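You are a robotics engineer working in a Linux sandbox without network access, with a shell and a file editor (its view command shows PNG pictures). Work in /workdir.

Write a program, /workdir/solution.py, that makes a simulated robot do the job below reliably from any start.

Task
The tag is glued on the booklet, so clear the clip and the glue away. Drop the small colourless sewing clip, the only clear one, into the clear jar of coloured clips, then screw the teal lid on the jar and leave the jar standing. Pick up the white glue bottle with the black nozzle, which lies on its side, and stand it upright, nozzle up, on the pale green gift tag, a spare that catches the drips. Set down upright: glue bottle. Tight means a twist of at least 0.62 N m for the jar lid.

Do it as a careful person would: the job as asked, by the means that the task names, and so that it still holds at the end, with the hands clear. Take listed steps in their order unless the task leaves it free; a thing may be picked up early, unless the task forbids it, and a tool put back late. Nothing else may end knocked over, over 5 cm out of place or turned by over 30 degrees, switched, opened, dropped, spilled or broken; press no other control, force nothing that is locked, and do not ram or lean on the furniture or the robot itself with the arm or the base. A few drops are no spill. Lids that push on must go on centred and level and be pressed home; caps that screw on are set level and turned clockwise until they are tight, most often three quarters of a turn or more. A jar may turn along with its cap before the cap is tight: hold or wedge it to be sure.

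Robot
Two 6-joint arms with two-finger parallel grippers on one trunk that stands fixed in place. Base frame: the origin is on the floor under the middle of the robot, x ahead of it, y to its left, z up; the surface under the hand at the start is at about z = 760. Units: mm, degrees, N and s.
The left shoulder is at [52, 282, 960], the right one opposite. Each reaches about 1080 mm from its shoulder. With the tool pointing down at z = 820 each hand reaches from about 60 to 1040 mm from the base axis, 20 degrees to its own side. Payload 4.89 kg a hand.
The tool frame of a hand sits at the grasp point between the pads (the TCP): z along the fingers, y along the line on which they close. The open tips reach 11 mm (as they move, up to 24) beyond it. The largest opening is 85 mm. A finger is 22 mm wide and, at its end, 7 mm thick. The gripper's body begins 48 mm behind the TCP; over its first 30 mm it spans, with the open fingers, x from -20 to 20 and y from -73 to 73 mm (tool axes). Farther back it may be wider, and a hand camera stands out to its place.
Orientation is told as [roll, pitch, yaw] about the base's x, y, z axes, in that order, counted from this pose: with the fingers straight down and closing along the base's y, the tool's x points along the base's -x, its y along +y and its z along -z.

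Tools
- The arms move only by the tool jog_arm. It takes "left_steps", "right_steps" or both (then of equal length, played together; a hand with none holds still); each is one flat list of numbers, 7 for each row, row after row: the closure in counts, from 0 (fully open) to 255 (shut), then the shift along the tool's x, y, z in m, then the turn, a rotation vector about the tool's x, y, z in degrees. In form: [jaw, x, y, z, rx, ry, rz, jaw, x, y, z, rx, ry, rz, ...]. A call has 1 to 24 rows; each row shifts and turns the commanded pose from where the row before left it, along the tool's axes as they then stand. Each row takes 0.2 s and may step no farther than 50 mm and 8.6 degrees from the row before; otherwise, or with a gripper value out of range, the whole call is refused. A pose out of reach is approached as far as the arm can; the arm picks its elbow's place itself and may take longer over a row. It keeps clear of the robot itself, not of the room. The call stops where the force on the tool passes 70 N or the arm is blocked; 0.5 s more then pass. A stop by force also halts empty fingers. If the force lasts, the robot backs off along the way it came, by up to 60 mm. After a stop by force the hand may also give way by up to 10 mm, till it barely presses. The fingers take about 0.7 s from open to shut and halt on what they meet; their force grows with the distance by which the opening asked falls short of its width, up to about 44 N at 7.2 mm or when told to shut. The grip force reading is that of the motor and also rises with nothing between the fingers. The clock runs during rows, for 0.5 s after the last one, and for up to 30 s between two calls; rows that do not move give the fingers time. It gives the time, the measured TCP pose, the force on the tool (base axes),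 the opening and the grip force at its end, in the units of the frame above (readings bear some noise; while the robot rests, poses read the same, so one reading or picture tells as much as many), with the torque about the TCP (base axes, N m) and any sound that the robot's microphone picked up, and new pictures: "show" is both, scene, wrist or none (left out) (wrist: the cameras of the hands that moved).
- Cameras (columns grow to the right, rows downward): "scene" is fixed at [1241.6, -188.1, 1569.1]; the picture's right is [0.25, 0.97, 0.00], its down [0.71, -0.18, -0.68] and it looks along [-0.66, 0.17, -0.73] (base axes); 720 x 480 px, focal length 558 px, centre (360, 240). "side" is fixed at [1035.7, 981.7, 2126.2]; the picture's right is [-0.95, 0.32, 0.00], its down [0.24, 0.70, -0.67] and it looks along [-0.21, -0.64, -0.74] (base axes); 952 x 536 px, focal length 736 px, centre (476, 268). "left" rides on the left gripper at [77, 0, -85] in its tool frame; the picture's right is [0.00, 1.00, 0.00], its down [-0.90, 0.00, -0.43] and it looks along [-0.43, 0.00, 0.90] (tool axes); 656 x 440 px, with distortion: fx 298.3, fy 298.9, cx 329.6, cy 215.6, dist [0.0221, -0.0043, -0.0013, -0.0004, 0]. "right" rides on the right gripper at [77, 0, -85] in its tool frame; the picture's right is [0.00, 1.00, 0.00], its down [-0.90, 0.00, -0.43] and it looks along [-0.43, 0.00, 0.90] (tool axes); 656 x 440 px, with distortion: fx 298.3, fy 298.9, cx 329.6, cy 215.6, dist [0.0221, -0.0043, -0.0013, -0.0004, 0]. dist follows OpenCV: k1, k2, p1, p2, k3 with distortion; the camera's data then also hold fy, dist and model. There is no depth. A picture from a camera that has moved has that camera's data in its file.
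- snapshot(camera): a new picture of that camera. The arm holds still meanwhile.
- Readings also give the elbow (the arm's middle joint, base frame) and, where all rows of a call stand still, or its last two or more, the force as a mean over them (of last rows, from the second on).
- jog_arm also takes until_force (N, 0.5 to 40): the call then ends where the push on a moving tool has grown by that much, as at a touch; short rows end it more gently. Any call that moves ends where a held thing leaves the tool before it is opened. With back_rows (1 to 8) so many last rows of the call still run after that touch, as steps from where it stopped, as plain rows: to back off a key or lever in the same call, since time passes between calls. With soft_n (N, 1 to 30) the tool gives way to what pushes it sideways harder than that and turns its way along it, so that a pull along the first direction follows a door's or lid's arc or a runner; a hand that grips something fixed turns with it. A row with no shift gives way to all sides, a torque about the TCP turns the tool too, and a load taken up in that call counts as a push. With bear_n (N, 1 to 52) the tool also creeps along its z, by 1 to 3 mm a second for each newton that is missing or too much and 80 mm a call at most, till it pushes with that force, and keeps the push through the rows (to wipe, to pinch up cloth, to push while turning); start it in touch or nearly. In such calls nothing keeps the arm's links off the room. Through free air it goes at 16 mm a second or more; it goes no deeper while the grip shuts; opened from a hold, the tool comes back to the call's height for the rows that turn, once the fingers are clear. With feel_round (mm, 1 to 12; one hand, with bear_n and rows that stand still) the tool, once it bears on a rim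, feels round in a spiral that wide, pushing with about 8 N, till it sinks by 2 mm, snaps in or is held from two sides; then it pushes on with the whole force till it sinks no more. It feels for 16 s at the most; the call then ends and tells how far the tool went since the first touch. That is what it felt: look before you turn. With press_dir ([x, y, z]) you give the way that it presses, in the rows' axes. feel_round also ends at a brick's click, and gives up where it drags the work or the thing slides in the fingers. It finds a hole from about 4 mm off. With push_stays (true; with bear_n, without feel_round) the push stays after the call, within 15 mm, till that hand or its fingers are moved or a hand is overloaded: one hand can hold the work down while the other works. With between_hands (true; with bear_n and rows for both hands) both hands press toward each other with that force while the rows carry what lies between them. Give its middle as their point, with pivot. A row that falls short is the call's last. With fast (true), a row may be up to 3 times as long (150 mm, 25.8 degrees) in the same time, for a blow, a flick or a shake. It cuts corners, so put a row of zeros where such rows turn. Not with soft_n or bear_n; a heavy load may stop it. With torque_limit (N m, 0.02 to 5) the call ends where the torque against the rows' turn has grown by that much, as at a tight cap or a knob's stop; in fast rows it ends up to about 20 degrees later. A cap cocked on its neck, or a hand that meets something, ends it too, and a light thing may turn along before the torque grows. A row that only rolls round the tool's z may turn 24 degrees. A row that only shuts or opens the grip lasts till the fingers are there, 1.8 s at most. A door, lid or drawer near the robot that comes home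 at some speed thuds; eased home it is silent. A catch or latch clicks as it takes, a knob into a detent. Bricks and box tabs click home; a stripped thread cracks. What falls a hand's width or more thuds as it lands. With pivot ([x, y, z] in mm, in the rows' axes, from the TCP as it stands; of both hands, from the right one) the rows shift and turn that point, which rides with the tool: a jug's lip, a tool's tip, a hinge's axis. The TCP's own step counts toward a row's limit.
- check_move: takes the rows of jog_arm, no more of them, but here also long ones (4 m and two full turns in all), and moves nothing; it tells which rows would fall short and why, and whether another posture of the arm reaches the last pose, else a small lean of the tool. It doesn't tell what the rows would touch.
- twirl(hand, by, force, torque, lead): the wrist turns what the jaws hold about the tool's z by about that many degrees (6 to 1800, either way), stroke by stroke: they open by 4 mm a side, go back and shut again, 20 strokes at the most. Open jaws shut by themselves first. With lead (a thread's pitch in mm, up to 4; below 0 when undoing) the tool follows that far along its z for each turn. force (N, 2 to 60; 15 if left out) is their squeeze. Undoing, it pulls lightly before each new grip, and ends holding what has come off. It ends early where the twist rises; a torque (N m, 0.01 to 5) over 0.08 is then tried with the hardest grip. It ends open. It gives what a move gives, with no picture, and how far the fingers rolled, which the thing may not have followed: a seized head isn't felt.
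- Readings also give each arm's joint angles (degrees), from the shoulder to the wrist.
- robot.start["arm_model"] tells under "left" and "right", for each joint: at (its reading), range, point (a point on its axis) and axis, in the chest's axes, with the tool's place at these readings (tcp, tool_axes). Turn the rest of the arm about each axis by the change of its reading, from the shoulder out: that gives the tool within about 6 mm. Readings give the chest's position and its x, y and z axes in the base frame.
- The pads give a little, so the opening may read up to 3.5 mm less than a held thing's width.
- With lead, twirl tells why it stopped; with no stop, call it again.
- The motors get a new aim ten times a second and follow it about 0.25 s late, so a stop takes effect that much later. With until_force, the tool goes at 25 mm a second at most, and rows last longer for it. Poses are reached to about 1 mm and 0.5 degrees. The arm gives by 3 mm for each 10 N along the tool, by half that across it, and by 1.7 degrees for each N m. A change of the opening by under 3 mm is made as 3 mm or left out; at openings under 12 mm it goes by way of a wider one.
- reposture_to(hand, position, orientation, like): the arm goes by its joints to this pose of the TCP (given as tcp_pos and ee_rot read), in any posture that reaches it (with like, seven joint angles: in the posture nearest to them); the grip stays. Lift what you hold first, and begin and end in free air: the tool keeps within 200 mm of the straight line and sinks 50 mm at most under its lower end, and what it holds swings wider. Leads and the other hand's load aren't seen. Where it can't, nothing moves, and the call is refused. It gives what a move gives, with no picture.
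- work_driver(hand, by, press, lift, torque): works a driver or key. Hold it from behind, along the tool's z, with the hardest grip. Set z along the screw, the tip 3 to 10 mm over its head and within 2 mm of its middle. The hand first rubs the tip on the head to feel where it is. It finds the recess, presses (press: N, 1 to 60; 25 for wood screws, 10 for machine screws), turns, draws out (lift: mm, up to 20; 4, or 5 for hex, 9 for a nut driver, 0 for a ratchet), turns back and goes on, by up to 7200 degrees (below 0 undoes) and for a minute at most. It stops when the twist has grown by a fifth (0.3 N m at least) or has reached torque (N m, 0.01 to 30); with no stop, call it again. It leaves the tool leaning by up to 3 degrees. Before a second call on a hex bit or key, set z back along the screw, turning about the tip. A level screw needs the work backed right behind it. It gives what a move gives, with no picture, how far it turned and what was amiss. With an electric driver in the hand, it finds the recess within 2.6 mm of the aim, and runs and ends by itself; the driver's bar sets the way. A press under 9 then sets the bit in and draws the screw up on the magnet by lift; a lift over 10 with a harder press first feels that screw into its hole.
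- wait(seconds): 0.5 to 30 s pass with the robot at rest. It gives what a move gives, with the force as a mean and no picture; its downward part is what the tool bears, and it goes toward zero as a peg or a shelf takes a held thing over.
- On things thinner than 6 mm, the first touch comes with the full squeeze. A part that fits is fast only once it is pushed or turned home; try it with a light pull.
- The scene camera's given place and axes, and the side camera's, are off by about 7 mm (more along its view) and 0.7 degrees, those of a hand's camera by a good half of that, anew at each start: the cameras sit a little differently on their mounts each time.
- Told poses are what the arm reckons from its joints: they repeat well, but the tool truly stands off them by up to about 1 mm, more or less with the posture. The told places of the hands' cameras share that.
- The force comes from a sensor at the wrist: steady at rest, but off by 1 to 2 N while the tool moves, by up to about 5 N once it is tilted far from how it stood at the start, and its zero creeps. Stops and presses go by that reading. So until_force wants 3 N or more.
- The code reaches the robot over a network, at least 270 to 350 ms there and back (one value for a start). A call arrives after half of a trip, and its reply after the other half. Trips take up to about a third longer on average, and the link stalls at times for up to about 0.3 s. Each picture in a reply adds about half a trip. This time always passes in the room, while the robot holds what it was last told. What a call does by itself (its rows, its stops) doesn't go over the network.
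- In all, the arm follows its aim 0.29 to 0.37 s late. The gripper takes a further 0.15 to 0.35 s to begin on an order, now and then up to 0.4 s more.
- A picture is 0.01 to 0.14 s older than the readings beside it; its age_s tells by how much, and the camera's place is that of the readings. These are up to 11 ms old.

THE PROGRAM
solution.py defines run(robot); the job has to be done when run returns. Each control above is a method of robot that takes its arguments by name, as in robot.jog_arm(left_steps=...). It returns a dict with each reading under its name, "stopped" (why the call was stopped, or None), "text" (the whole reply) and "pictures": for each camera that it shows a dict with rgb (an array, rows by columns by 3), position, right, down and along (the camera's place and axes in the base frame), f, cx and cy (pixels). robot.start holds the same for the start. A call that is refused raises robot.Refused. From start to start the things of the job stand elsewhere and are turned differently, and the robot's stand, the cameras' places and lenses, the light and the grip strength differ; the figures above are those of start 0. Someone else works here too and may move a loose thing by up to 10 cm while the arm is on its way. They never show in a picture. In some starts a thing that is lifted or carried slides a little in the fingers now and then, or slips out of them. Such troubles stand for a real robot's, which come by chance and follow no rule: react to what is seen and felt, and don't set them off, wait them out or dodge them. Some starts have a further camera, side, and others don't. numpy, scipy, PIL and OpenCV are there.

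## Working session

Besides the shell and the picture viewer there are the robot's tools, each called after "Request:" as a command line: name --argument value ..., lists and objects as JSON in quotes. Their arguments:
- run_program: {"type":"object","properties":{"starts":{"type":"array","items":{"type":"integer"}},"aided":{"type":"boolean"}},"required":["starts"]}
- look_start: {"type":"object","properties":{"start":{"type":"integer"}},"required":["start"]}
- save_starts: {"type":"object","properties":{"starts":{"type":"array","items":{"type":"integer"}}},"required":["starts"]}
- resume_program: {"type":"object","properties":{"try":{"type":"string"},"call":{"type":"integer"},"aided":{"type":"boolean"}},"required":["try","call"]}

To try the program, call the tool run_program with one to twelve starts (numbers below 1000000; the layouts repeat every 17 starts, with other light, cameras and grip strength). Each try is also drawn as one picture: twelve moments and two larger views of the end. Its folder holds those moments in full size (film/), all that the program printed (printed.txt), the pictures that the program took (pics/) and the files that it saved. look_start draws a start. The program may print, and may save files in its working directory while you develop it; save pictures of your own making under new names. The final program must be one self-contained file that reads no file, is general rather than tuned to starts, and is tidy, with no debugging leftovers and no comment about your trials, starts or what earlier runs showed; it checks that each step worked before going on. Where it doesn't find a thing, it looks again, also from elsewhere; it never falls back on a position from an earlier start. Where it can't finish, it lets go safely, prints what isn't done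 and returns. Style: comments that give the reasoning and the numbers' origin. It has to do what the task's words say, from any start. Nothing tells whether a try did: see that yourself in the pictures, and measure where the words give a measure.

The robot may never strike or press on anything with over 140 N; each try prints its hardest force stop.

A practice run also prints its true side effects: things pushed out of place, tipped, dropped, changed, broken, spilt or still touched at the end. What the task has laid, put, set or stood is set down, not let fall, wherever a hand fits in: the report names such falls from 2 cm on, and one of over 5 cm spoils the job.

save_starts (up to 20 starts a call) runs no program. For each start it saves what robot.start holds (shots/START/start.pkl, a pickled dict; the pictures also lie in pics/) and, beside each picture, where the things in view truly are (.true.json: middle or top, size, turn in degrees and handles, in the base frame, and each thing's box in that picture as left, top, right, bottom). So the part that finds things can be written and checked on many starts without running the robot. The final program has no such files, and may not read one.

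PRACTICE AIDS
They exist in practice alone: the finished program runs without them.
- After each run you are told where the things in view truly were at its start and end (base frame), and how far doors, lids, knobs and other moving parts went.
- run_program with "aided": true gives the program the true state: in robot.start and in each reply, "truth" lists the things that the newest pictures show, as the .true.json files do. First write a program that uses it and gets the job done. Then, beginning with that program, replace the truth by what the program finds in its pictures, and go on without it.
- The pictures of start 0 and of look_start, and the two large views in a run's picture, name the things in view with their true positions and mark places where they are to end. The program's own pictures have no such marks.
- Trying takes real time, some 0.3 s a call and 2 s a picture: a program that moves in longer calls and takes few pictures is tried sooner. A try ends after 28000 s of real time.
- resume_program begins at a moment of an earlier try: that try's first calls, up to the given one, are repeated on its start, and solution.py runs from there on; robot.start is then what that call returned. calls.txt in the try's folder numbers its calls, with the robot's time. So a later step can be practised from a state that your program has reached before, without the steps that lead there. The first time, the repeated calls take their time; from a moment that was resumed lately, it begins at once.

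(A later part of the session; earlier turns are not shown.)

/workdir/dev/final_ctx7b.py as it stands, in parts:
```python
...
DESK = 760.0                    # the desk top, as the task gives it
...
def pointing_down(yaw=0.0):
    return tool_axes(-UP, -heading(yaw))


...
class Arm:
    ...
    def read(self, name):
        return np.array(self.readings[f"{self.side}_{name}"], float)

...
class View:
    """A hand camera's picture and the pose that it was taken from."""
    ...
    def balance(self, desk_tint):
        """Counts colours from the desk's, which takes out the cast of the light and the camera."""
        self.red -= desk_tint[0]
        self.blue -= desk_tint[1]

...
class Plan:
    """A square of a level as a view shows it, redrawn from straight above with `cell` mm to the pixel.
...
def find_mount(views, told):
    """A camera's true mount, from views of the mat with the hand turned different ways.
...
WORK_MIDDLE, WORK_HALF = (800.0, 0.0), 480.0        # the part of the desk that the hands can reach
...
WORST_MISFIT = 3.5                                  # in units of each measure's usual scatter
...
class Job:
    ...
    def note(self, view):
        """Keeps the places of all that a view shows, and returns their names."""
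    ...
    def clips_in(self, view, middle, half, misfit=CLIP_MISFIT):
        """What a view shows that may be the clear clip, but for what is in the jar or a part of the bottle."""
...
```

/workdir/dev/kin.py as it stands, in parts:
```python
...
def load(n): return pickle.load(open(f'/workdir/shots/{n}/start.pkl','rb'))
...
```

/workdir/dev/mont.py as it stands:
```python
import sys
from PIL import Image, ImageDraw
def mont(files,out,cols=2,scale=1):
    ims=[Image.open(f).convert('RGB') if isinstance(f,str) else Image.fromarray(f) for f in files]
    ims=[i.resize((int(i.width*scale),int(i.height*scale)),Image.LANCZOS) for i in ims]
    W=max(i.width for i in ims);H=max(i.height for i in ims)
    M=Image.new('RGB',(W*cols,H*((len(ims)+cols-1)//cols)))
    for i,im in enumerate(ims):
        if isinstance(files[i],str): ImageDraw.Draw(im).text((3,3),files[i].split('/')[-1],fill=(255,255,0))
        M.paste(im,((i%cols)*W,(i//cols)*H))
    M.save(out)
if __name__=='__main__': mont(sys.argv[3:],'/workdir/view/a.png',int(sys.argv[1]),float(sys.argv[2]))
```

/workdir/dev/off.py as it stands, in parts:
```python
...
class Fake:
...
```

Request:
run_program --starts '[78,79,80,81,82,83,84,85,86,87,88,89]'

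```text
start 78: the program ran to its end; ended at 412 s after 226 calls; force stops 0; side effects: none; picture: runs/043_start78/film.png
truly, at the start (base frame, mm): sewing clip middle [863.0, 113.0, 765.0], turned -33.0 degrees; clip jar middle [750.0, 80.0, 793.0], turned -90.0 degrees; glue bottle middle [951.0, 64.0, 782.0], turned 146.0 degrees; plain gift tag middle [618.0, -7.0, 760.0], turned -71.0 degrees; tag end middle [592.0, -16.0, 760.0], turned to 0.0 degrees (shut 0.0, open 80.0); jar lid middle [750.0, 210.0, 766.0], turned -90.0 degrees; clip jaw middle [749.0, 76.0, 789.0], turned to -0.0 degrees (shut 0.0, open 32.0); sewing clip middle [752.0, 78.0, 789.0], turned -90.0 degrees; clip jaw middle [752.0, 72.0, 779.0], turned to -0.0 degrees (shut 0.0, open 32.0); pear card middle [925.0, -168.0, 776.0], turned 23.0 degrees; sewing clip middle [750.0, 75.0, 779.0], turned 0.0 degrees; clip jaw middle [737.0, 78.0, 769.0], turned to -0.0 degrees (shut 0.0, open 32.0); clip jaw middle [752.0, 85.0, 779.0], turned to -0.0 degrees (shut 0.0, open 32.0); sewing clip middle [739.0, 80.0, 769.0], turned -90.0 degrees; sewing clip middle [750.0, 88.0, 779.0], turned 0.0 degrees; clip jaw middle [751.0, 82.0, 769.0], turned to -0.0 degrees (shut 0.0, open 32.0)
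truly, at the end (base frame, mm): sewing clip middle [741.0, 80.0, 786.0], turned 18.0 degrees; clip jar middle [750.0, 80.0, 793.0], turned -90.0 degrees; glue bottle middle [608.0, -12.0, 835.0], turned 90.0 degrees; plain gift tag middle [618.0, -7.0, 760.0], turned -71.0 degrees
truly, parts that move: tag end turns from 0 (shut) to 80 (open) degrees: 0 at the start, 0 to 0.2 on the way, 0 at the end; clip jaw turns from 0 (shut) to 32 (open) degrees: -0 at the start, -0 to -0 on the way, -0 at the end; clip jaw turns from 0 (shut) to 32 (open) degrees: -0 at the start, -0 to -0 on the way, -0 at the end; clip jaw turns from 0 (shut) to 32 (open) degrees: -0 at the start, -0 to -0 on the way, -0 at the end; clip jaw turns from 0 (shut) to 32 (open) degrees: -0 at the start, -0 to -0 on the way, -0 at the end; clip jaw turns from 0 (shut) to 32 (open) degrees: -0 at the start, -0 to -0 on the way, -0 at the end; clip jaw turns from 0 (shut) to 32 (open) degrees: -0 at the start, -0 to -0 on the way, -0 at the end; clip jaw turns from 0 (shut) to 32 (open) degrees: -0 at the start, -0 to -0 on the way, -0 at the end
An attempt to stand the glue bottle on the green tag was broken off: the bottle is not where it should be.
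Done.

start 79: the program ran to its end; ended at 377 s after 209 calls; force stops 0; side effects: none; picture: runs/043_start79/film.png
truly, at the start (base frame, mm): sewing clip middle [862.0, 205.0, 765.0], turned -73.0 degrees; clip jar middle [750.0, 30.0, 793.0], turned -90.0 degrees; glue bottle middle [951.0, 14.0, 782.0], turned 146.0 degrees; plain gift tag middle [571.0, -294.0, 760.0], turned 47.0 degrees; tag end middle [591.0, -312.0, 760.0], turned to 0.0 degrees (shut 0.0, open 80.0); clip jaw middle [749.0, 26.0, 789.0], turned to -0.0 degrees (shut 0.0, open 32.0); sewing clip middle [752.0, 28.0, 789.0], turned -90.0 degrees; clip jaw middle [752.0, 22.0, 779.0], turned to -0.0 degrees (shut 0.0, open 32.0); sewing clip middle [750.0, 25.0, 779.0], turned 0.0 degrees; clip jaw middle [737.0, 28.0, 769.0], turned to -0.0 degrees (shut 0.0, open 32.0); sewing clip middle [739.0, 30.0, 769.0], turned -90.0 degrees; clip jaw middle [752.0, 35.0, 779.0], turned to -0.0 degrees (shut 0.0, open 32.0); sewing clip middle [750.0, 38.0, 779.0], turned 0.0 degrees; clip jaw middle [762.0, 28.0, 769.0], turned to -0.0 degrees (shut 0.0, open 32.0); jar lid middle [750.0, 160.0, 766.0], turned -90.0 degrees; sewing clip middle [764.0, 30.0, 769.0], turned -90.0 degrees
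truly, at the end (base frame, mm): sewing clip middle [739.0, 30.0, 787.0], turned 168.0 degrees; clip jar middle [750.0, 30.0, 793.0], turned -89.0 degrees; glue bottle middle [577.0, -300.0, 835.0], turned 150.0 degrees; plain gift tag middle [571.0, -293.0, 760.0], turned 47.0 degrees
truly, parts that move: tag end turns from 0 (shut) to 80 (open) degrees: 0 at the start, 0 to 0.1 on the way, 0 at the end; clip jaw turns from 0 (shut) to 32 (open) degrees: -0 at the start, -0 to -0 on the way, -0 at the end; clip jaw turns from 0 (shut) to 32 (open) degrees: -0 at the start, -0 to -0 on the way, -0 at the end; clip jaw turns from 0 (shut) to 32 (open) degrees: -0 at the start, -0 to -0 on the way, -0 at the end; clip jaw turns from 0 (shut) to 32 (open) degrees: -0 at the start, -0 to -0 on the way, -0 at the end; clip jaw turns from 0 (shut) to 32 (open) degrees: -0 at the start, -0 to -0 on the way, -0 at the end; clip jaw turns from 0 (shut) to 32 (open) degrees: -0 at the start, -0 to -0 on the way, -0 at the end; clip jaw turns from 0 (shut) to 32 (open) degrees: 2 at the start, 2 to 2 on the way, 2 at the end
Done.

start 80: the program ran to its end; ended at 371 s after 207 calls; force stops 0; side effects: none; picture: runs/043_start80/film.png
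truly, at the start (base frame, mm): sewing clip middle [871.0, 45.0, 765.0], turned -96.0 degrees; clip jar middle [750.0, 30.0, 793.0], turned -90.0 degrees; glue bottle middle [951.0, 14.0, 782.0], turned 146.0 degrees; plain gift tag middle [589.0, -91.0, 760.0], turned -4.0 degrees; jar lid middle [750.0, 160.0, 766.0], turned -90.0 degrees; sewing clip middle [750.0, 38.0, 779.0], turned 0.0 degrees; tag end middle [587.0, -118.0, 760.0], turned to 0.0 degrees (shut 0.0, open 80.0); sewing clip middle [752.0, 28.0, 789.0], turned -90.0 degrees; clip jaw middle [749.0, 26.0, 789.0], turned to -0.0 degrees (shut 0.0, open 32.0); clip jaw middle [752.0, 35.0, 779.0], turned to -0.0 degrees (shut 0.0, open 32.0); plain gift tag middle [860.0, 462.0, 760.0], turned 38.0 degrees; tag end middle [876.0, 440.0, 760.0], turned to 0.0 degrees (shut 0.0, open 80.0); sewing clip middle [750.0, 25.0, 779.0], turned 0.0 degrees; sewing clip middle [739.0, 30.0, 769.0], turned -90.0 degrees; clip jaw middle [737.0, 28.0, 769.0], turned to -0.0 degrees (shut 0.0, open 32.0); clip jaw middle [751.0, 32.0, 769.0], turned to -0.0 degrees (shut 0.0, open 32.0)
truly, at the end (base frame, mm): sewing clip middle [735.0, 19.0, 777.0], turned 140.0 degrees; clip jar middle [749.0, 29.0, 793.0], turned -89.0 degrees; glue bottle middle [587.0, -100.0, 835.0], turned 150.0 degrees; plain gift tag middle [589.0, -91.0, 760.0], turned -4.0 degrees
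truly, parts that move: tag end turns from 0 (shut) to 80 (open) degrees: 0 at the start, 0 to 0 on the way, 0 at the end; clip jaw turns from 0 (shut) to 32 (open) degrees: -0 at the start, -0 to -0 on the way, -0 at the end; clip jaw turns from 0 (shut) to 32 (open) degrees: -0 at the start, -0 to -0 on the way, -0 at the end; tag end turns from 0 (shut) to 80 (open) degrees: 0 at the start, 0 to 0 on the way, 0 at the end; clip jaw turns from 0 (shut) to 32 (open) degrees: -0 at the start, -0 to -0 on the way, -0 at the end; clip jaw turns from 0 (shut) to 32 (open) degrees: -0 at the start, -0 to -0 on the way, -0 at the end; tag end turns from 0 (shut) to 80 (open) degrees: 0 at the start, 0 to 0.2 on the way, 0 at the end; clip jaw turns from 0 (shut) to 32 (open) degrees: -0 at the start, -0 to -0 on the way, -0 at the end
Done.

start 81: the program ran to its end; ended at 367 s after 206 calls; force stops 0; side effects: none; picture: runs/043_start81/film.png
truly, at the start (base frame, mm): sewing clip middle [911.0, 171.0, 765.0], turned -132.0 degrees; clip jar middle [800.0, 30.0, 793.0], turned -90.0 degrees; glue bottle middle [1001.0, 14.0, 782.0], turned 146.0 degrees; plain gift tag middle [774.0, -271.0, 760.0], turned 157.0 degrees; tag end middle [784.0, -246.0, 760.0], turned to 0.0 degrees (shut 0.0, open 80.0)
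truly, at the end (base frame, mm): sewing clip middle [784.0, 22.0, 778.0], turned 173.0 degrees; clip jar middle [800.0, 29.0, 793.0], turned -89.0 degrees; glue bottle middle [777.0, -263.0, 835.0], turned 150.0 degrees; plain gift tag middle [774.0, -271.0, 760.0], turned 157.0 degrees
truly, parts that move: tag end turns from 0 (shut) to 80 (open) degrees: 0 at the start, 0 to 0.2 on the way, 0.1 at the end; clip jaw turns from 0 (shut) to 32 (open) degrees: -0 at the start, -0 to -0 on the way, -0 at the end; clip jaw turns from 0 (shut) to 32 (open) degrees: -0 at the start, -0 to -0 on the way, -0 at the end; clip jaw turns from 0 (shut) to 32 (open) degrees: -0 at the start, -0 to -0 on the way, -0 at the end; clip jaw turns from 0 (shut) to 32 (open) degrees: -0 at the start, -0 to -0 on the way, -0 at the end; clip jaw turns from 0 (shut) to 32 (open) degrees: -0 at the start, -0 to -0 on the way, -0 at the end; clip jaw turns from 0 (shut) to 32 (open) degrees: 2 at the start, 2 to 2 on the way, 2 at the end; clip jaw turns from 0 (shut) to 32 (open) degrees: -0 at the start, -0 to -0 on the way, -0 at the end
Done.

start 82: the program ran to its end; ended at 405 s after 226 calls; force stops 0; side effects: none; picture: runs/043_start82/film.png
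truly, at the start (base frame, mm): sewing clip middle [873.0, 229.0, 765.0], turned -128.0 degrees; clip jar middle [750.0, 30.0, 793.0], turned -90.0 degrees; glue bottle middle [951.0, 14.0, 782.0], turned 146.0 degrees; plain gift tag middle [593.0, -83.0, 760.0], turned 137.0 degrees; jar lid middle [750.0, 160.0, 766.0], turned -90.0 degrees; tag end middle [612.0, -63.0, 760.0], turned to 0.0 degrees (shut 0.0, open 80.0); clip jaw middle [872.0, 227.0, 767.0], turned to -0.0 degrees (shut 0.0, open 32.0); plain gift tag middle [860.0, 462.0, 760.0], turned 38.0 degrees; tag end middle [876.0, 440.0, 760.0], turned to 0.0 degrees (shut 0.0, open 80.0); clip jaw middle [749.0, 26.0, 789.0], turned to -0.0 degrees (shut 0.0, open 32.0); sewing clip middle [752.0, 28.0, 789.0], turned -90.0 degrees; clip jaw middle [752.0, 22.0, 779.0], turned to -0.0 degrees (shut 0.0, open 32.0); sewing clip middle [750.0, 25.0, 779.0], turned 0.0 degrees; clip jaw middle [737.0, 28.0, 769.0], turned to -0.0 degrees (shut 0.0, open 32.0); sewing clip middle [750.0, 38.0, 779.0], turned 0.0 degrees; clip jaw middle [752.0, 35.0, 779.0], turned to -0.0 degrees (shut 0.0, open 32.0)
truly, at the end (base frame, mm): sewing clip middle [734.0, 24.0, 778.0], turned 167.0 degrees; clip jar middle [750.0, 31.0, 793.0], turned -90.0 degrees; glue bottle middle [599.0, -78.0, 835.0], turned 149.0 degrees; plain gift tag middle [593.0, -83.0, 760.0], turned 137.0 degrees
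truly, parts that move: tag end turns from 0 (shut) to 80 (open) degrees: 0 at the start, 0 to 0 on the way, 0 at the end; clip jaw turns from 0 (shut) to 32 (open) degrees: -0 at the start, -0 to -0 on the way, -0 at the end; tag end turns from 0 (shut) to 80 (open) degrees: 0 at the start, 0 to 0 on the way, 0 at the end; clip jaw turns from 0 (shut) to 32 (open) degrees: -0 at the start, -0 to -0 on the way, -0 at the end; clip jaw turns from 0 (shut) to 32 (open) degrees: -0 at the start, -0 to -0 on the way, -0 at the end; clip jaw turns from 0 (shut) to 32 (open) degrees: -0 at the start, -0 to -0 on the way, -0 at the end; clip jaw turns from 0 (shut) to 32 (open) degrees: -0 at the start, -0 to -0 on the way, -0 at the end; tag end turns from 0 (shut) to 80 (open) degrees: 0 at the start, -0.1 to 0.1 on the way, 0.1 at the end
An attempt to drop the clear clip into the jar was broken off: the fingers shut to 0 mm, which is not the clip.
Done.

start 83: the program ran to its end; ended at 553 s after 313 calls; force stops 0; side effects: none; picture: runs/043_start83/film.png
truly, at the start (base frame, mm): sewing clip middle [920.0, 171.0, 765.0], turned -110.0 degrees; clip jar middle [800.0, 30.0, 793.0], turned -90.0 degrees; glue bottle middle [1001.0, 14.0, 782.0], turned 146.0 degrees; plain gift tag middle [731.0, -302.0, 760.0], turned 51.0 degrees; jar lid middle [800.0, 160.0, 766.0], turned -90.0 degrees; tag end middle [752.0, -319.0, 760.0], turned to 0.0 degrees (shut 0.0, open 80.0)
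truly, at the end (base frame, mm): sewing clip middle [792.0, 34.0, 787.0], turned -95.0 degrees; clip jar middle [800.0, 30.0, 793.0], turned -90.0 degrees; glue bottle middle [737.0, -310.0, 835.0], turned -180.0 degrees; plain gift tag middle [731.0, -302.0, 760.0], turned 51.0 degrees
truly, parts that move: tag end turns from 0 (shut) to 80 (open) degrees: 0 at the start, 0 to 0.2 on the way, 0 at the end; clip jaw turns from 0 (shut) to 32 (open) degrees: -0 at the start, -0 to -0 on the way, -0 at the end; clip jaw turns from 0 (shut) to 32 (open) degrees: -0 at the start, -0 to -0 on the way, -0 at the end; clip jaw turns from 0 (shut) to 32 (open) degrees: -0 at the start, -0 to -0 on the way, -0 at the end; clip jaw turns from 0 (shut) to 32 (open) degrees: -0 at the start, -0 to -0 on the way, -0 at the end; clip jaw turns from 0 (shut) to 32 (open) degrees: 2 at the start, 2 to 2 on the way, 2 at the end; tin lid turns from 0 (shut) to 115 (open) degrees: -0 at the start, -0 to -0 on the way, -0 at the end; clip jaw turns from 0 (shut) to 32 (open) degrees: -0 at the start, -0 to -0 on the way, -0 at the end
An attempt to drop the clear clip into the jar was broken off: the fingers shut to 0 mm, which is not the clip.
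An attempt to drop the clear clip into the jar was broken off: the fingertips did not come down beside the clip.
An attempt to drop the clear clip into the jar was broken off: the fingertips did not come down beside the clip.
An attempt to drop the clear clip into the jar was broken off: the fingertips did not come down beside the clip.
An attempt to stand the glue bottle on the green tag was broken off: the right arm was stopped in row 6 (right hand): the held thing left the tool; the commanded pose is now the measured one.
Done.

start 84: the program ran to its end; ended at 362 s after 207 calls; force stops 0; side effects: none; picture: runs/043_start84/film.png
truly, at the start (base frame, mm): sewing clip middle [850.0, 24.0, 765.0], turned -112.0 degrees; clip jar middle [750.0, 30.0, 793.0], turned -90.0 degrees; glue bottle middle [951.0, 14.0, 782.0], turned 146.0 degrees; plain gift tag middle [657.0, -307.0, 760.0], turned -39.0 degrees; tag end middle [640.0, -328.0, 760.0], turned to 0.0 degrees (shut 0.0, open 80.0); jar lid middle [750.0, 160.0, 766.0], turned -90.0 degrees; sewing clip middle [750.0, 38.0, 779.0], turned 0.0 degrees; clip jaw middle [749.0, 26.0, 789.0], turned to -0.0 degrees (shut 0.0, open 32.0); sewing clip middle [752.0, 28.0, 789.0], turned -90.0 degrees
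truly, at the end (base frame, mm): sewing clip middle [740.0, 18.0, 787.0], turned 144.0 degrees; clip jar middle [750.0, 30.0, 793.0], turned -89.0 degrees; glue bottle middle [651.0, -315.0, 835.0], turned 150.0 degrees; plain gift tag middle [657.0, -307.0, 760.0], turned -39.0 degrees
truly, parts that move: tag end turns from 0 (shut) to 80 (open) degrees: 0 at the start, 0 to 0 on the way, 0 at the end; clip jaw turns from 0 (shut) to 32 (open) degrees: -0 at the start, -0 to -0 on the way, -0 at the end; clip jaw turns from 0 (shut) to 32 (open) degrees: -0 at the start, -0 to -0 on the way, -0 at the end; clip jaw turns from 0 (shut) to 32 (open) degrees: -0 at the start, -0 to -0 on the way, -0 at the end; clip jaw turns from 0 (shut) to 32 (open) degrees: -0 at the start, -0 to -0 on the way, -0 at the end; clip jaw turns from 0 (shut) to 32 (open) degrees: -0 at the start, -0 to -0 on the way, -0 at the end; clip jaw turns from 0 (shut) to 32 (open) degrees: -0 at the start, -0 to -0 on the way, -0 at the end; clip jaw turns from 0 (shut) to 32 (open) degrees: -0 at the start, -0 to -0 on the way, -0 at the end
Done.

start 85: the program ran to its end; ended at 382 s after 206 calls; force stops 0; side effects: none; picture: runs/043_start85/film.png
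truly, at the start (base frame, mm): sewing clip middle [915.0, 132.0, 765.0], turned -6.0 degrees; clip jar middle [750.0, 30.0, 793.0], turned -90.0 degrees; glue bottle middle [951.0, 14.0, 782.0], turned 146.0 degrees; plain gift tag middle [684.0, -191.0, 760.0], turned -86.0 degrees; tag end middle [657.0, -192.0, 760.0], turned to 0.0 degrees (shut 0.0, open 80.0); jar lid middle [750.0, 160.0, 766.0], turned -90.0 degrees; sewing clip middle [750.0, 38.0, 779.0], turned 0.0 degrees; sewing clip middle [752.0, 28.0, 789.0], turned -90.0 degrees; clip jaw middle [749.0, 26.0, 789.0], turned to -0.0 degrees (shut 0.0, open 32.0); clip jaw middle [752.0, 35.0, 779.0], turned to -0.0 degrees (shut 0.0, open 32.0); sewing clip middle [750.0, 25.0, 779.0], turned 0.0 degrees; sewing clip middle [739.0, 30.0, 769.0], turned -90.0 degrees; clip jaw middle [737.0, 28.0, 769.0], turned to -0.0 degrees (shut 0.0, open 32.0); clip jaw middle [752.0, 22.0, 779.0], turned to -0.0 degrees (shut 0.0, open 32.0); clip jaw middle [751.0, 32.0, 769.0], turned to -0.0 degrees (shut 0.0, open 32.0); sewing clip middle [764.0, 30.0, 769.0], turned -90.0 degrees
truly, at the end (base frame, mm): sewing clip middle [745.0, 46.0, 773.0], turned 20.0 degrees; clip jar middle [750.0, 30.0, 793.0], turned -89.0 degrees; glue bottle middle [676.0, -193.0, 835.0], turned 179.0 degrees; plain gift tag middle [684.0, -191.0, 760.0], turned -86.0 degrees
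truly, parts that move: tag end turns from 0 (shut) to 80 (open) degrees: 0 at the start, 0 to 0.2 on the way, 0 at the end; clip jaw turns from 0 (shut) to 32 (open) degrees: -0 at the start, -0 to -0 on the way, -0 at the end; clip jaw turns from 0 (shut) to 32 (open) degrees: -0 at the start, -0 to -0 on the way, -0 at the end; clip jaw turns from 0 (shut) to 32 (open) degrees: -0 at the start, -0 to -0 on the way, -0 at the end; clip jaw turns from 0 (shut) to 32 (open) degrees: -0 at the start, -0 to -0 on the way, -0 at the end; clip jaw turns from 0 (shut) to 32 (open) degrees: -0 at the start, -0 to -0 on the way, -0 at the end; clip jaw turns from 0 (shut) to 32 (open) degrees: -0 at the start, -0 to -0 on the way, -0 at the end; clip jaw turns from 0 (shut) to 32 (open) degrees: -0 at the start, -0 to -0 on the way, -0 at the end
Done.

start 86: the program ran to its end; ended at 361 s after 207 calls; force stops 0; side effects: none; picture: runs/043_start86/film.png
truly, at the start (base frame, mm): sewing clip middle [849.0, -7.0, 765.0], turned -61.0 degrees; clip jar middle [750.0, 30.0, 793.0], turned -90.0 degrees; glue bottle middle [951.0, 14.0, 782.0], turned 146.0 degrees; plain gift tag middle [566.0, -57.0, 760.0], turned -105.0 degrees; pear card middle [925.0, -218.0, 776.0], turned 23.0 degrees; offcut card middle [929.0, -271.0, 760.0], turned 19.0 degrees; jar lid middle [750.0, 160.0, 766.0], turned -90.0 degrees; tag end middle [540.0, -50.0, 760.0], turned to 0.0 degrees (shut 0.0, open 80.0); ruler middle [966.0, -321.0, 762.0], turned -33.0 degrees; bone folder middle [936.0, -161.0, 765.0], turned -174.0 degrees; plain gift tag middle [860.0, 462.0, 760.0], turned 38.0 degrees; rubber stamp middle [850.0, -560.0, 792.0], turned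 -80.0 degrees; tag end middle [876.0, 440.0, 760.0], turned to 0.0 degrees (shut 0.0, open 80.0); clip jaw middle [749.0, 26.0, 789.0], turned to -0.0 degrees (shut 0.0, open 32.0); sewing clip middle [752.0, 28.0, 789.0], turned -90.0 degrees; clip jaw middle [752.0, 22.0, 779.0], turned to -0.0 degrees (shut 0.0, open 32.0)
truly, at the end (base frame, mm): sewing clip middle [740.0, 32.0, 782.0], turned 9.0 degrees; clip jar middle [750.0, 30.0, 793.0], turned -89.0 degrees; glue bottle middle [556.0, -57.0, 835.0], turned 150.0 degrees; plain gift tag middle [566.0, -57.0, 760.0], turned -105.0 degrees
truly, parts that move: tag end turns from 0 (shut) to 80 (open) degrees: 0 at the start, 0 to 0 on the way, 0 at the end; tag end turns from 0 (shut) to 80 (open) degrees: 0 at the start, 0 to 0 on the way, 0 at the end; clip jaw turns from 0 (shut) to 32 (open) degrees: -0 at the start, -0 to -0 on the way, -0 at the end; clip jaw turns from 0 (shut) to 32 (open) degrees: -0 at the start, -0 to -0 on the way, -0 at the end; tag end turns from 0 (shut) to 80 (open) degrees: 0 at the start, 0 to 0.2 on the way, 0 at the end; clip jaw turns from 0 (shut) to 32 (open) degrees: -0 at the start, -0 to -0 on the way, -0 at the end; clip jaw turns from 0 (shut) to 32 (open) degrees: -0 at the start, -0 to -0 on the way, -0 at the end; clip jaw turns from 0 (shut) to 32 (open) degrees: -0 at the start, -0 to -0 on the way, -0 at the end
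Done.

start 87: the program ran to its end; ended at 428 s after 250 calls; force stops 0; side effects: none; picture: runs/043_start87/film.png
truly, at the start (base frame, mm): clip jar middle [750.0, 30.0, 793.0], turned -90.0 degrees; glue bottle middle [951.0, 14.0, 782.0], turned 146.0 degrees; plain gift tag middle [684.0, -351.0, 760.0], turned 14.0 degrees; tag end middle [690.0, -377.0, 760.0], turned to 0.0 degrees (shut 0.0, open 80.0); jar lid middle [750.0, 160.0, 766.0], turned -90.0 degrees; clip jaw middle [749.0, 26.0, 789.0], turned to -0.0 degrees (shut 0.0, open 32.0); sewing clip middle [752.0, 28.0, 789.0], turned -90.0 degrees; clip jaw middle [752.0, 22.0, 779.0], turned to -0.0 degrees (shut 0.0, open 32.0); sewing clip middle [750.0, 25.0, 779.0], turned 0.0 degrees; clip jaw middle [737.0, 28.0, 769.0], turned to -0.0 degrees (shut 0.0, open 32.0); sewing clip middle [739.0, 30.0, 769.0], turned -90.0 degrees; clip jaw middle [752.0, 35.0, 779.0], turned to -0.0 degrees (shut 0.0, open 32.0); sewing clip middle [750.0, 38.0, 779.0], turned 0.0 degrees; clip jaw middle [762.0, 28.0, 769.0], turned to -0.0 degrees (shut 0.0, open 32.0); sewing clip middle [764.0, 30.0, 769.0], turned -90.0 degrees
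truly, at the end (base frame, mm): sewing clip middle [732.0, 24.0, 776.0], turned 118.0 degrees; clip jar middle [749.0, 30.0, 793.0], turned -89.0 degrees; glue bottle middle [686.0, -360.0, 835.0], turned 0.0 degrees; plain gift tag middle [684.0, -351.0, 760.0], turned 14.0 degrees
truly, parts that move: tag end turns from 0 (shut) to 80 (open) degrees: 0 at the start, 0 to 0.2 on the way, 0 at the end; clip jaw turns from 0 (shut) to 32 (open) degrees: -0 at the start, -0 to -0 on the way, -0 at the end; clip jaw turns from 0 (shut) to 32 (open) degrees: -0 at the start, -0 to -0 on the way, -0 at the end; clip jaw turns from 0 (shut) to 32 (open) degrees: -0 at the start, -0 to -0 on the way, -0 at the end; clip jaw turns from 0 (shut) to 32 (open) degrees: -0 at the start, -0 to -0 on the way, -0 at the end; clip jaw turns from 0 (shut) to 32 (open) degrees: -0 at the start, -0 to -0 on the way, -0 at the end; clip jaw turns from 0 (shut) to 32 (open) degrees: -0 at the start, -0 to -0 on the way, -0 at the end; tin lid turns from 0 (shut) to 115 (open) degrees: -0 at the start, -0 to -0 on the way, -0 at the end
An attempt to stand the glue bottle on the green tag was broken off: the bottle is not where it should be.
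An attempt to stand the glue bottle on the green tag was broken off: the right arm was stopped in row 13 (right hand): the held thing left the tool; the commanded pose is now the measured one.
Done.

start 88: the program ran to its end; ended at 383 s after 217 calls; force stops 0; side effects: none; picture: runs/043_start88/film.png
truly, at the start (base frame, mm): sewing clip middle [862.0, 168.0, 765.0], turned 98.0 degrees; clip jar middle [750.0, 80.0, 793.0], turned -90.0 degrees; glue bottle middle [951.0, 64.0, 782.0], turned 146.0 degrees; plain gift tag middle [597.0, -288.0, 760.0], turned -166.0 degrees; jar lid middle [750.0, 210.0, 766.0], turned -90.0 degrees; sewing clip middle [750.0, 88.0, 779.0], turned 0.0 degrees; sewing clip middle [752.0, 78.0, 789.0], turned -90.0 degrees; clip jaw middle [749.0, 76.0, 789.0], turned to -0.0 degrees (shut 0.0, open 32.0); clip jaw middle [752.0, 85.0, 779.0], turned to -0.0 degrees (shut 0.0, open 32.0); clip jaw middle [862.0, 170.0, 767.0], turned to -0.0 degrees (shut 0.0, open 32.0); tag end middle [590.0, -262.0, 760.0], turned to 0.0 degrees (shut 0.0, open 80.0); sewing clip middle [750.0, 75.0, 779.0], turned 0.0 degrees; clip jaw middle [752.0, 72.0, 779.0], turned to -0.0 degrees (shut 0.0, open 32.0); sewing clip middle [739.0, 80.0, 769.0], turned -90.0 degrees; clip jaw middle [751.0, 82.0, 769.0], turned to -0.0 degrees (shut 0.0, open 32.0); clip jaw middle [737.0, 78.0, 769.0], turned to -0.0 degrees (shut 0.0, open 32.0)
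truly, at the end (base frame, mm): sewing clip middle [741.0, 65.0, 769.0], turned 174.0 degrees; clip jar middle [750.0, 80.0, 793.0], turned -90.0 degrees; glue bottle middle [595.0, -281.0, 835.0], turned 150.0 degrees; plain gift tag middle [597.0, -288.0, 760.0], turned -166.0 degrees
truly, parts that move: clip jaw turns from 0 (shut) to 32 (open) degrees: -0 at the start, -0 to -0 on the way, -0 at the end; clip jaw turns from 0 (shut) to 32 (open) degrees: -0 at the start, -0 to -0 on the way, -0 at the end; clip jaw turns from 0 (shut) to 32 (open) degrees: -0 at the start, -0 to -0 on the way, -0 at the end; tag end turns from 0 (shut) to 80 (open) degrees: 0 at the start, 0 to 0.2 on the way, 0 at the end; clip jaw turns from 0 (shut) to 32 (open) degrees: -0 at the start, -0 to -0 on the way, -0 at the end; clip jaw turns from 0 (shut) to 32 (open) degrees: -0 at the start, -0 to -0 on the way, -0 at the end; clip jaw turns from 0 (shut) to 32 (open) degrees: -0 at the start, -0 to -0 on the way, -0 at the end; clip jaw turns from 0 (shut) to 32 (open) degrees: -0 at the start, -0 to -0 on the way, -0 at the end
Done.

start 89: the program ran to its end; ended at 552 s after 303 calls; force stops 0; side effects: none; picture: runs/043_start89/film.png
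truly, at the start (base frame, mm): sewing clip middle [851.0, 186.0, 765.0], turned -66.0 degrees; clip jar middle [750.0, 30.0, 793.0], turned -90.0 degrees; glue bottle middle [951.0, 14.0, 782.0], turned 146.0 degrees; plain gift tag middle [703.0, -325.0, 760.0], turned -31.0 degrees; jar lid middle [750.0, 160.0, 766.0], turned -90.0 degrees; sewing clip middle [752.0, 28.0, 789.0], turned -90.0 degrees; clip jaw middle [749.0, 26.0, 789.0], turned to -0.0 degrees (shut 0.0, open 32.0); sewing clip middle [750.0, 38.0, 779.0], turned 0.0 degrees; clip jaw middle [752.0, 35.0, 779.0], turned to -0.0 degrees (shut 0.0, open 32.0); clip jaw middle [852.0, 184.0, 767.0], turned to -0.0 degrees (shut 0.0, open 32.0); sewing clip middle [750.0, 25.0, 779.0], turned 0.0 degrees; sewing clip middle [739.0, 30.0, 769.0], turned -90.0 degrees; clip jaw middle [752.0, 22.0, 779.0], turned to -0.0 degrees (shut 0.0, open 32.0); clip jaw middle [737.0, 28.0, 769.0], turned to -0.0 degrees (shut 0.0, open 32.0); sewing clip middle [764.0, 30.0, 769.0], turned -90.0 degrees; tag end middle [689.0, -348.0, 760.0], turned to 0.0 degrees (shut 0.0, open 80.0)
truly, at the end (base frame, mm): sewing clip middle [741.0, 32.0, 783.0], turned 14.0 degrees; clip jar middle [751.0, 30.0, 793.0], turned -89.0 degrees; glue bottle middle [699.0, -332.0, 835.0], turned 120.0 degrees; plain gift tag middle [703.0, -325.0, 760.0], turned -31.0 degrees
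truly, parts that move: clip jaw turns from 0 (shut) to 32 (open) degrees: -0 at the start, -0 to -0 on the way, -0 at the end; clip jaw turns from 0 (shut) to 32 (open) degrees: -0 at the start, -0 to -0 on the way, -0 at the end; clip jaw turns from 0 (shut) to 32 (open) degrees: -0 at the start, -0 to -0 on the way, -0 at the end; clip jaw turns from 0 (shut) to 32 (open) degrees: -0 at the start, -0 to -0 on the way, -0 at the end; clip jaw turns from 0 (shut) to 32 (open) degrees: -0 at the start, -0 to -0 on the way, -0 at the end; tag end turns from 0 (shut) to 80 (open) degrees: 0 at the start, -0.1 to 0.1 on the way, 0.1 at the end; tin lid turns from 0 (shut) to 115 (open) degrees: -0 at the start, -0 to -0 on the way, -0 at the end; clip jaw turns from 0 (shut) to 32 (open) degrees: 2 at the start, 2 to 2.1 on the way, 2.1 at the end
An attempt to screw the lid on the jar was broken off: the left arm was stopped in row 4 (left hand): the held thing left the tool; the commanded pose is now the measured one.
An attempt to stand the glue bottle on the green tag was broken off: the bottle is not where it should be.
An attempt to stand the glue bottle on the green tag was broken off: the right arm was stopped in row 5 (right hand): the held thing left the tool; the commanded pose is now the measured one.
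Done.
```

View /workdir/runs/043_start83/film.png

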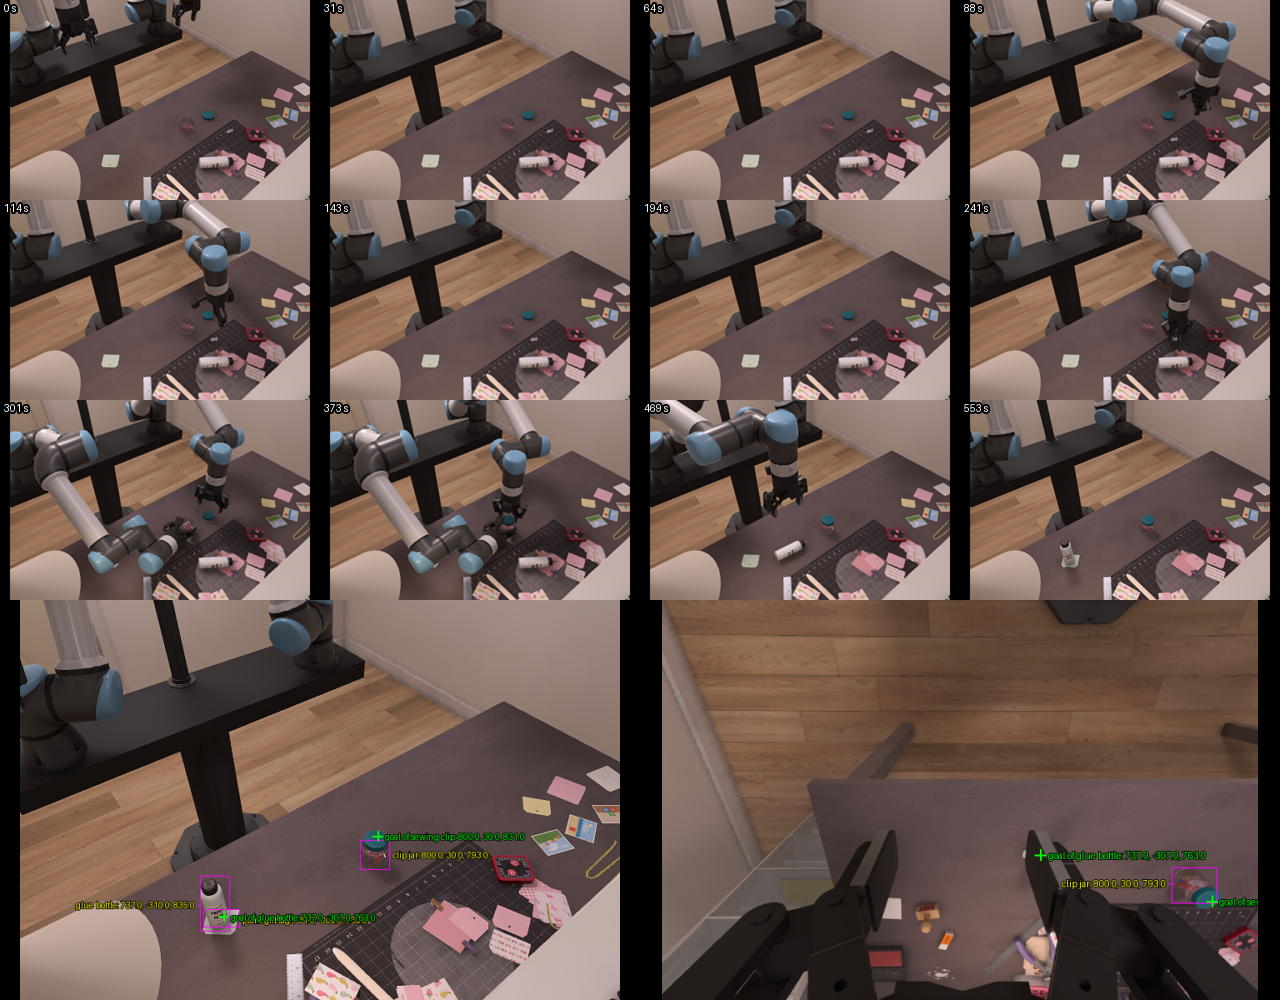

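```bash
cd /workdir && python3 - <<'E'
from PIL import Image
import json,glob,os
d='runs/043_start83/pics/'
fs=sorted(f for f in glob.glob(d+'*.png') if not os.path.basename(f).startswith('000'))
for f in fs[8:22]:
    j=json.load(open(f[:-4]+'.json')); print(os.path.basename(f),j['position'],[round(v,2) for v in j['along']])
im=Image.new('RGB',(656*2,440*3))
for k,f in enumerate(fs[8:14]):
    im.paste(Image.open(f),((k%2)*656,(k//2)*440))
im.save('view/a.png')
E
```

```text
045_left.png [887.0, 101.9, 924.8] [0.18, 0.39, -0.9]
064_left.png [893.0, 100.5, 925.8] [0.15, 0.41, -0.9]
069_left.png [785.6, 192.4, 1033.9] [0.63, -0.06, -0.77]
075_left.png [863.0, 5.7, 908.9] [0.31, 0.53, -0.79]
082_left.png [890.2, 33.8, 865.7] [0.87, -0.09, -0.48]
087_left.png [893.8, 42.4, 866.1] [0.86, -0.2, -0.48]
102_left.png [890.4, 53.2, 865.1] [0.83, -0.28, -0.48]
117_left.png [904.4, 50.9, 864.8] [0.82, -0.32, -0.48]
133_right.png [1010.1, 12.3, 954.3] [0.15, 0.11, -0.98]
138_right.png [818.0, -48.7, 989.6] [0.8, 0.16, -0.58]
146_left.png [827.8, 127.5, 909.5] [0.55, -0.27, -0.79]
157_left.png [728.8, 30.2, 963.6] [0.44, -0.0, -0.9]
161_left.png [728.8, 30.1, 942.5] [0.43, 0.0, -0.9]
168_left.png [743.0, 30.0, 1014.8] [0.43, 0.0, -0.9]
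```

View /workdir/view/a.png

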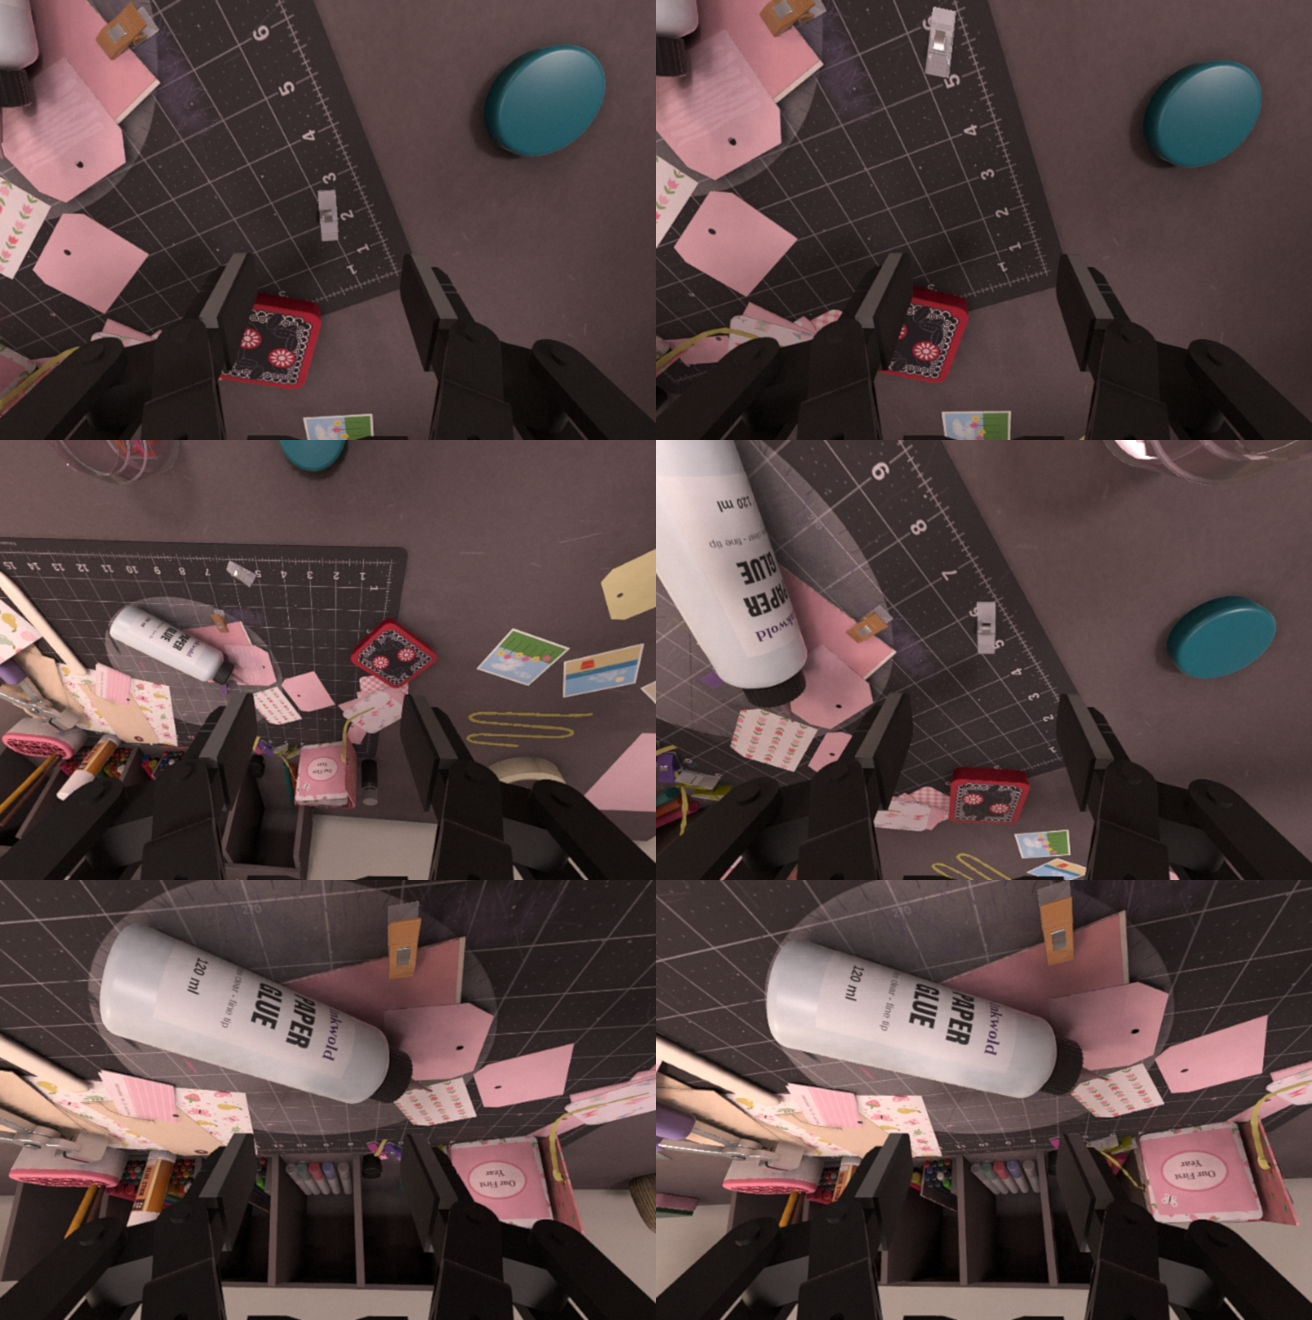

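```bash
cd /workdir && cat dev/off.py; cat runs/043_start83/pics/075_left.json; ls runs/043_start83/pics | grep png | head -30 | tr '\n' ' '
```

```text
# offline helpers: loads the parts and saved views
import sys,glob,json,os,pickle,time
from PIL import Image
os.chdir('/workdir'); sys.path.insert(0,'/workdir/dev')
from mont import mont
for f in sorted(glob.glob('dev/p[1-9]_*.py')): exec(compile(open(f).read(),f,'exec'))
np.set_printoptions(precision=2,suppress=True,linewidth=200)
def dbg(*a): pass
def loud():
    global dbg
    dbg=print
def rundir(r,s): return f'runs/{int(r):03d}_start{s}'
def view(d,n):
    w=pickle.load(open(f'{d}/v{n:03d}.pkl','rb')); p=w['p']; p['rgb']=cv2.imdecode(p['rgb'],1)
    mount,tint=pickle.load(open(f'{d}/mount_{w["side"]}.pkl','rb'))
    v=View(p,w['pos'],w['rot'],w['opening'],mount); v.balance(tint); v.rgb=p['rgb']; v.side=w['side']; v.opening_=w['opening']; return v
def allviews(d): return [view(d,int(f[-7:-4])) for f in sorted(glob.glob(d+'/v???.pkl'))]
def show(d,ns,cols=3,scale=0.8):
    ims=[]
    for n in ns:
        im=view(d,n).rgb.copy(); cv2.putText(im,str(n),(5,20),0,0.7,(255,255,0),2); ims.append(im)
    mont(ims,'view/a.png',cols,scale)
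def truth(s):
    T={}
    for f in glob.glob(f'shots/{s%17}/pics/*.true.json'):
        for t in json.load(open(f))['things']:
            n=t['name']
            if n=='sewing clip' and (t['tilt']!=0 or t['foot_top_z'][0]!=762): continue
            if n in('plain gift tag','tag end') and t['centre'][1]>100: continue
            T[n]=t
    if 'jar lid' not in T: T['jar lid']={'centre':list(np.add(T['clip jar']['centre'],(0,130,-27)))}
    if 'glue bottle' not in T: T['glue bottle']={'centre':list(np.add(T['clip jar']['centre'],(201,-16,-11)))}
    return T
def rgbat(v,pts): return cv2.remap(v.rgb,v.pixels(pts).astype(np.float32),None,cv2.INTER_LINEAR)
class Fake:
    def __init__(s,n): s.start=pickle.load(open(f'shots/{n%17}/start.pkl','rb'))
def fakejob(n):
    J=Job(Fake(n)); T=truth(n); g=lambda k:np.array(T[k]['centre'],float)
    J.jar=at(g('clip jar'),DESK); J.lid=at(g('jar lid'),DESK); J.bottle=(at(g('glue bottle')-73*heading(56),781),heading(56))
    J.tag=g('plain gift tag')+((g('tag end')-g('plain gift tag'))/3 if 'tag end' in T else 0)
    return J,T
{"position": [863.0, 5.7, 908.9], "right": [-0.86, 0.5103, 0.001], "down": [0.4046, 0.6805, 0.611], "along": [0.3111, 0.5258, -0.7917], "f": 298.3, "cx": 329.6, "cy": 215.6, "fy": 298.9, "dist": [0.0221, -0.0043, -0.0013, -0.0004, 0], "model": "radial", "age_s": 0.025}000_left.png 000_right.png 000_scene.png 000_side.png 006_left.png 009_left.png 013_left.png 018_left.png 025_right.png 028_right.png 032_right.png 037_right.png 045_left.png 064_left.png 069_left.png 075_left.png 082_left.png 087_left.png 102_left.png 117_left.png 133_right.png 138_right.png 146_left.png 157_left.png 161_left.png 168_left.png 171_left.png 179_right.png 182_right.png 189_left.png 
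```

```bash
cd /workdir && cat > dev/fin.py <<'E'
# offline: rebuilds the views of a run of the final build from its pics/
exec(open('/workdir/dev/off.py').read())
def picviews(d, openings=None):
    out={}; 
    sn=np.sin(np.arctan2(0.43,0.90))
    camrot=None
    for f in sorted(glob.glob(d+'/pics/*_left.png')+glob.glob(d+'/pics/*_right.png')):
        n=int(os.path.basename(f)[:3]); side=os.path.basename(f)[4:-4]
        p=json.load(open(f[:-4]+'.json')); p['rgb']=np.array(Image.open(f).convert('RGB'))
        R=Rotation.from_matrix(np.column_stack([p['right'],p['down'],p['along']])).as_matrix()
        if n==0:
            if side=='left': camrot=pointing_down().T@R
            continue
        out[n]=(side,p,R)
    mount=np.r_[77,0,-85,np.degrees(Rotation.from_matrix(camrot).as_rotvec())]
    V={}
    for side in ('left','right'):
        ns=[n for n in out if out[n][0]==side]
        def mk(n,m,op):
            _,p,R=out[n]; hr=R@camrot.T; hp=np.array(p['position'])-hr@mount[:3]
            v=View(p,hp,hr,op,m); v.rgb=p['rgb']; v.side=side; return v
        first=[mk(n,mount,85) for n in ns[:4]]
        m=find_mount(first,mount)
        strip=Plan(first[0],(680.,200.*(1 if side=='left' else -1)),100,DESK,2.0)
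        tint=np.median(strip.red[strip.seen]),np.median(strip.blue[strip.seen])
        for n in ns:
            v=mk(n,m,(openings or {}).get(n,85)); v.balance(tint); V[n]=v
    return dict(sorted(V.items()))
E
cat > /tmp/t.py <<'E'
exec(open('/workdir/dev/fin.py').read())
V=picviews('runs/043_start83',{n:60 for n in (45,64,69,75,82,87,102,117,133,138,146)})
J=Job(Fake(83))
for n in list(V)[:8]:
    v=V[n]; print(n,J.note(v),J.bottle); J.first_views.append(v)
    print('   ',[(round(c[0],2),c[1][:2],round(c[2])) for c in J.clips_in(v,WORK_MIDDLE,WORK_HALF,WORST_MISFIT)])
for n,pl in ((45,(920,171)),(64,(920,171)),(69,(920,171)),(75,(907,85)),(82,(1010,30)),(87,(1010,30)),(102,(1010,30)),(117,(1010,30)),(133,(1010,30)),(138,(1010,30)),(146,(907,85))):
    print(n,V[n].hand_pos,[(round(c[0],2),c[1][:2],round(c[2])) for c in J.clips_in(V[n],np.array(pl,float),130 if n not in(69,138) else 160)])
E
OMP_NUM_THREADS=1 python3 /tmp/t.py
```

```text
6 {'lid'} None
    []
9 {'jar', 'lid'} None
    [(1.13, array([919.6, 171.7]), 63)]
13 {'jar', 'lid'} None
    [(0.8, array([919.42, 171.32]), 66)]
18 {'jar', 'lid'} None
    []
25 {'jar', 'lid', 'tag'} None
    [(3.2, array([ 921.5, -210.5]), 90)]
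28 {'jar', 'tag'} None
    [(2.73, array([ 950.33, -196.22]), 22), (3.26, array([1003. ,  -99.5]), 180)]
32 {'jar'} None
    [(2.8, array([1004., -101.]), 0)]
37 {'jar', 'tag'} None
    [(2.98, array([1005. ,  -97.5]), 0)]
45 [919.42 171.56 839.64] [(0.98, array([920.26, 171.95]), 70)]
64 [919.87 173.   841.09] []
69 [880.72 186.64 970.09] [(0.7, array([908.88,  85.08]), 56)]
75 [910.43  85.92 842.05] [(1.7, array([1007.2,   22.1]), 176)]
82 [1001.89   22.23  842.35] [(1.54, array([1009.36,   16.44]), 166)]
87 [1003.26   17.3   842.83] [(1.67, array([1007.6,   13.8]), 162)]
102 [996.87  17.78 841.37] [(1.92, array([1008.49,   10.4 ]), 158)]
117 [1008.95    9.9   841.5 ] [(1.57, array([1006.63,    8.93]), 156)]
133 [1000.06    5.25  840.27] []
138 [925.33 -34.91 951.61] [(1.85, array([909.,  86.]), 63)]
146 [911.44  86.12 842.82] [(1.02, array([909.87,  85.28]), 60)]
```

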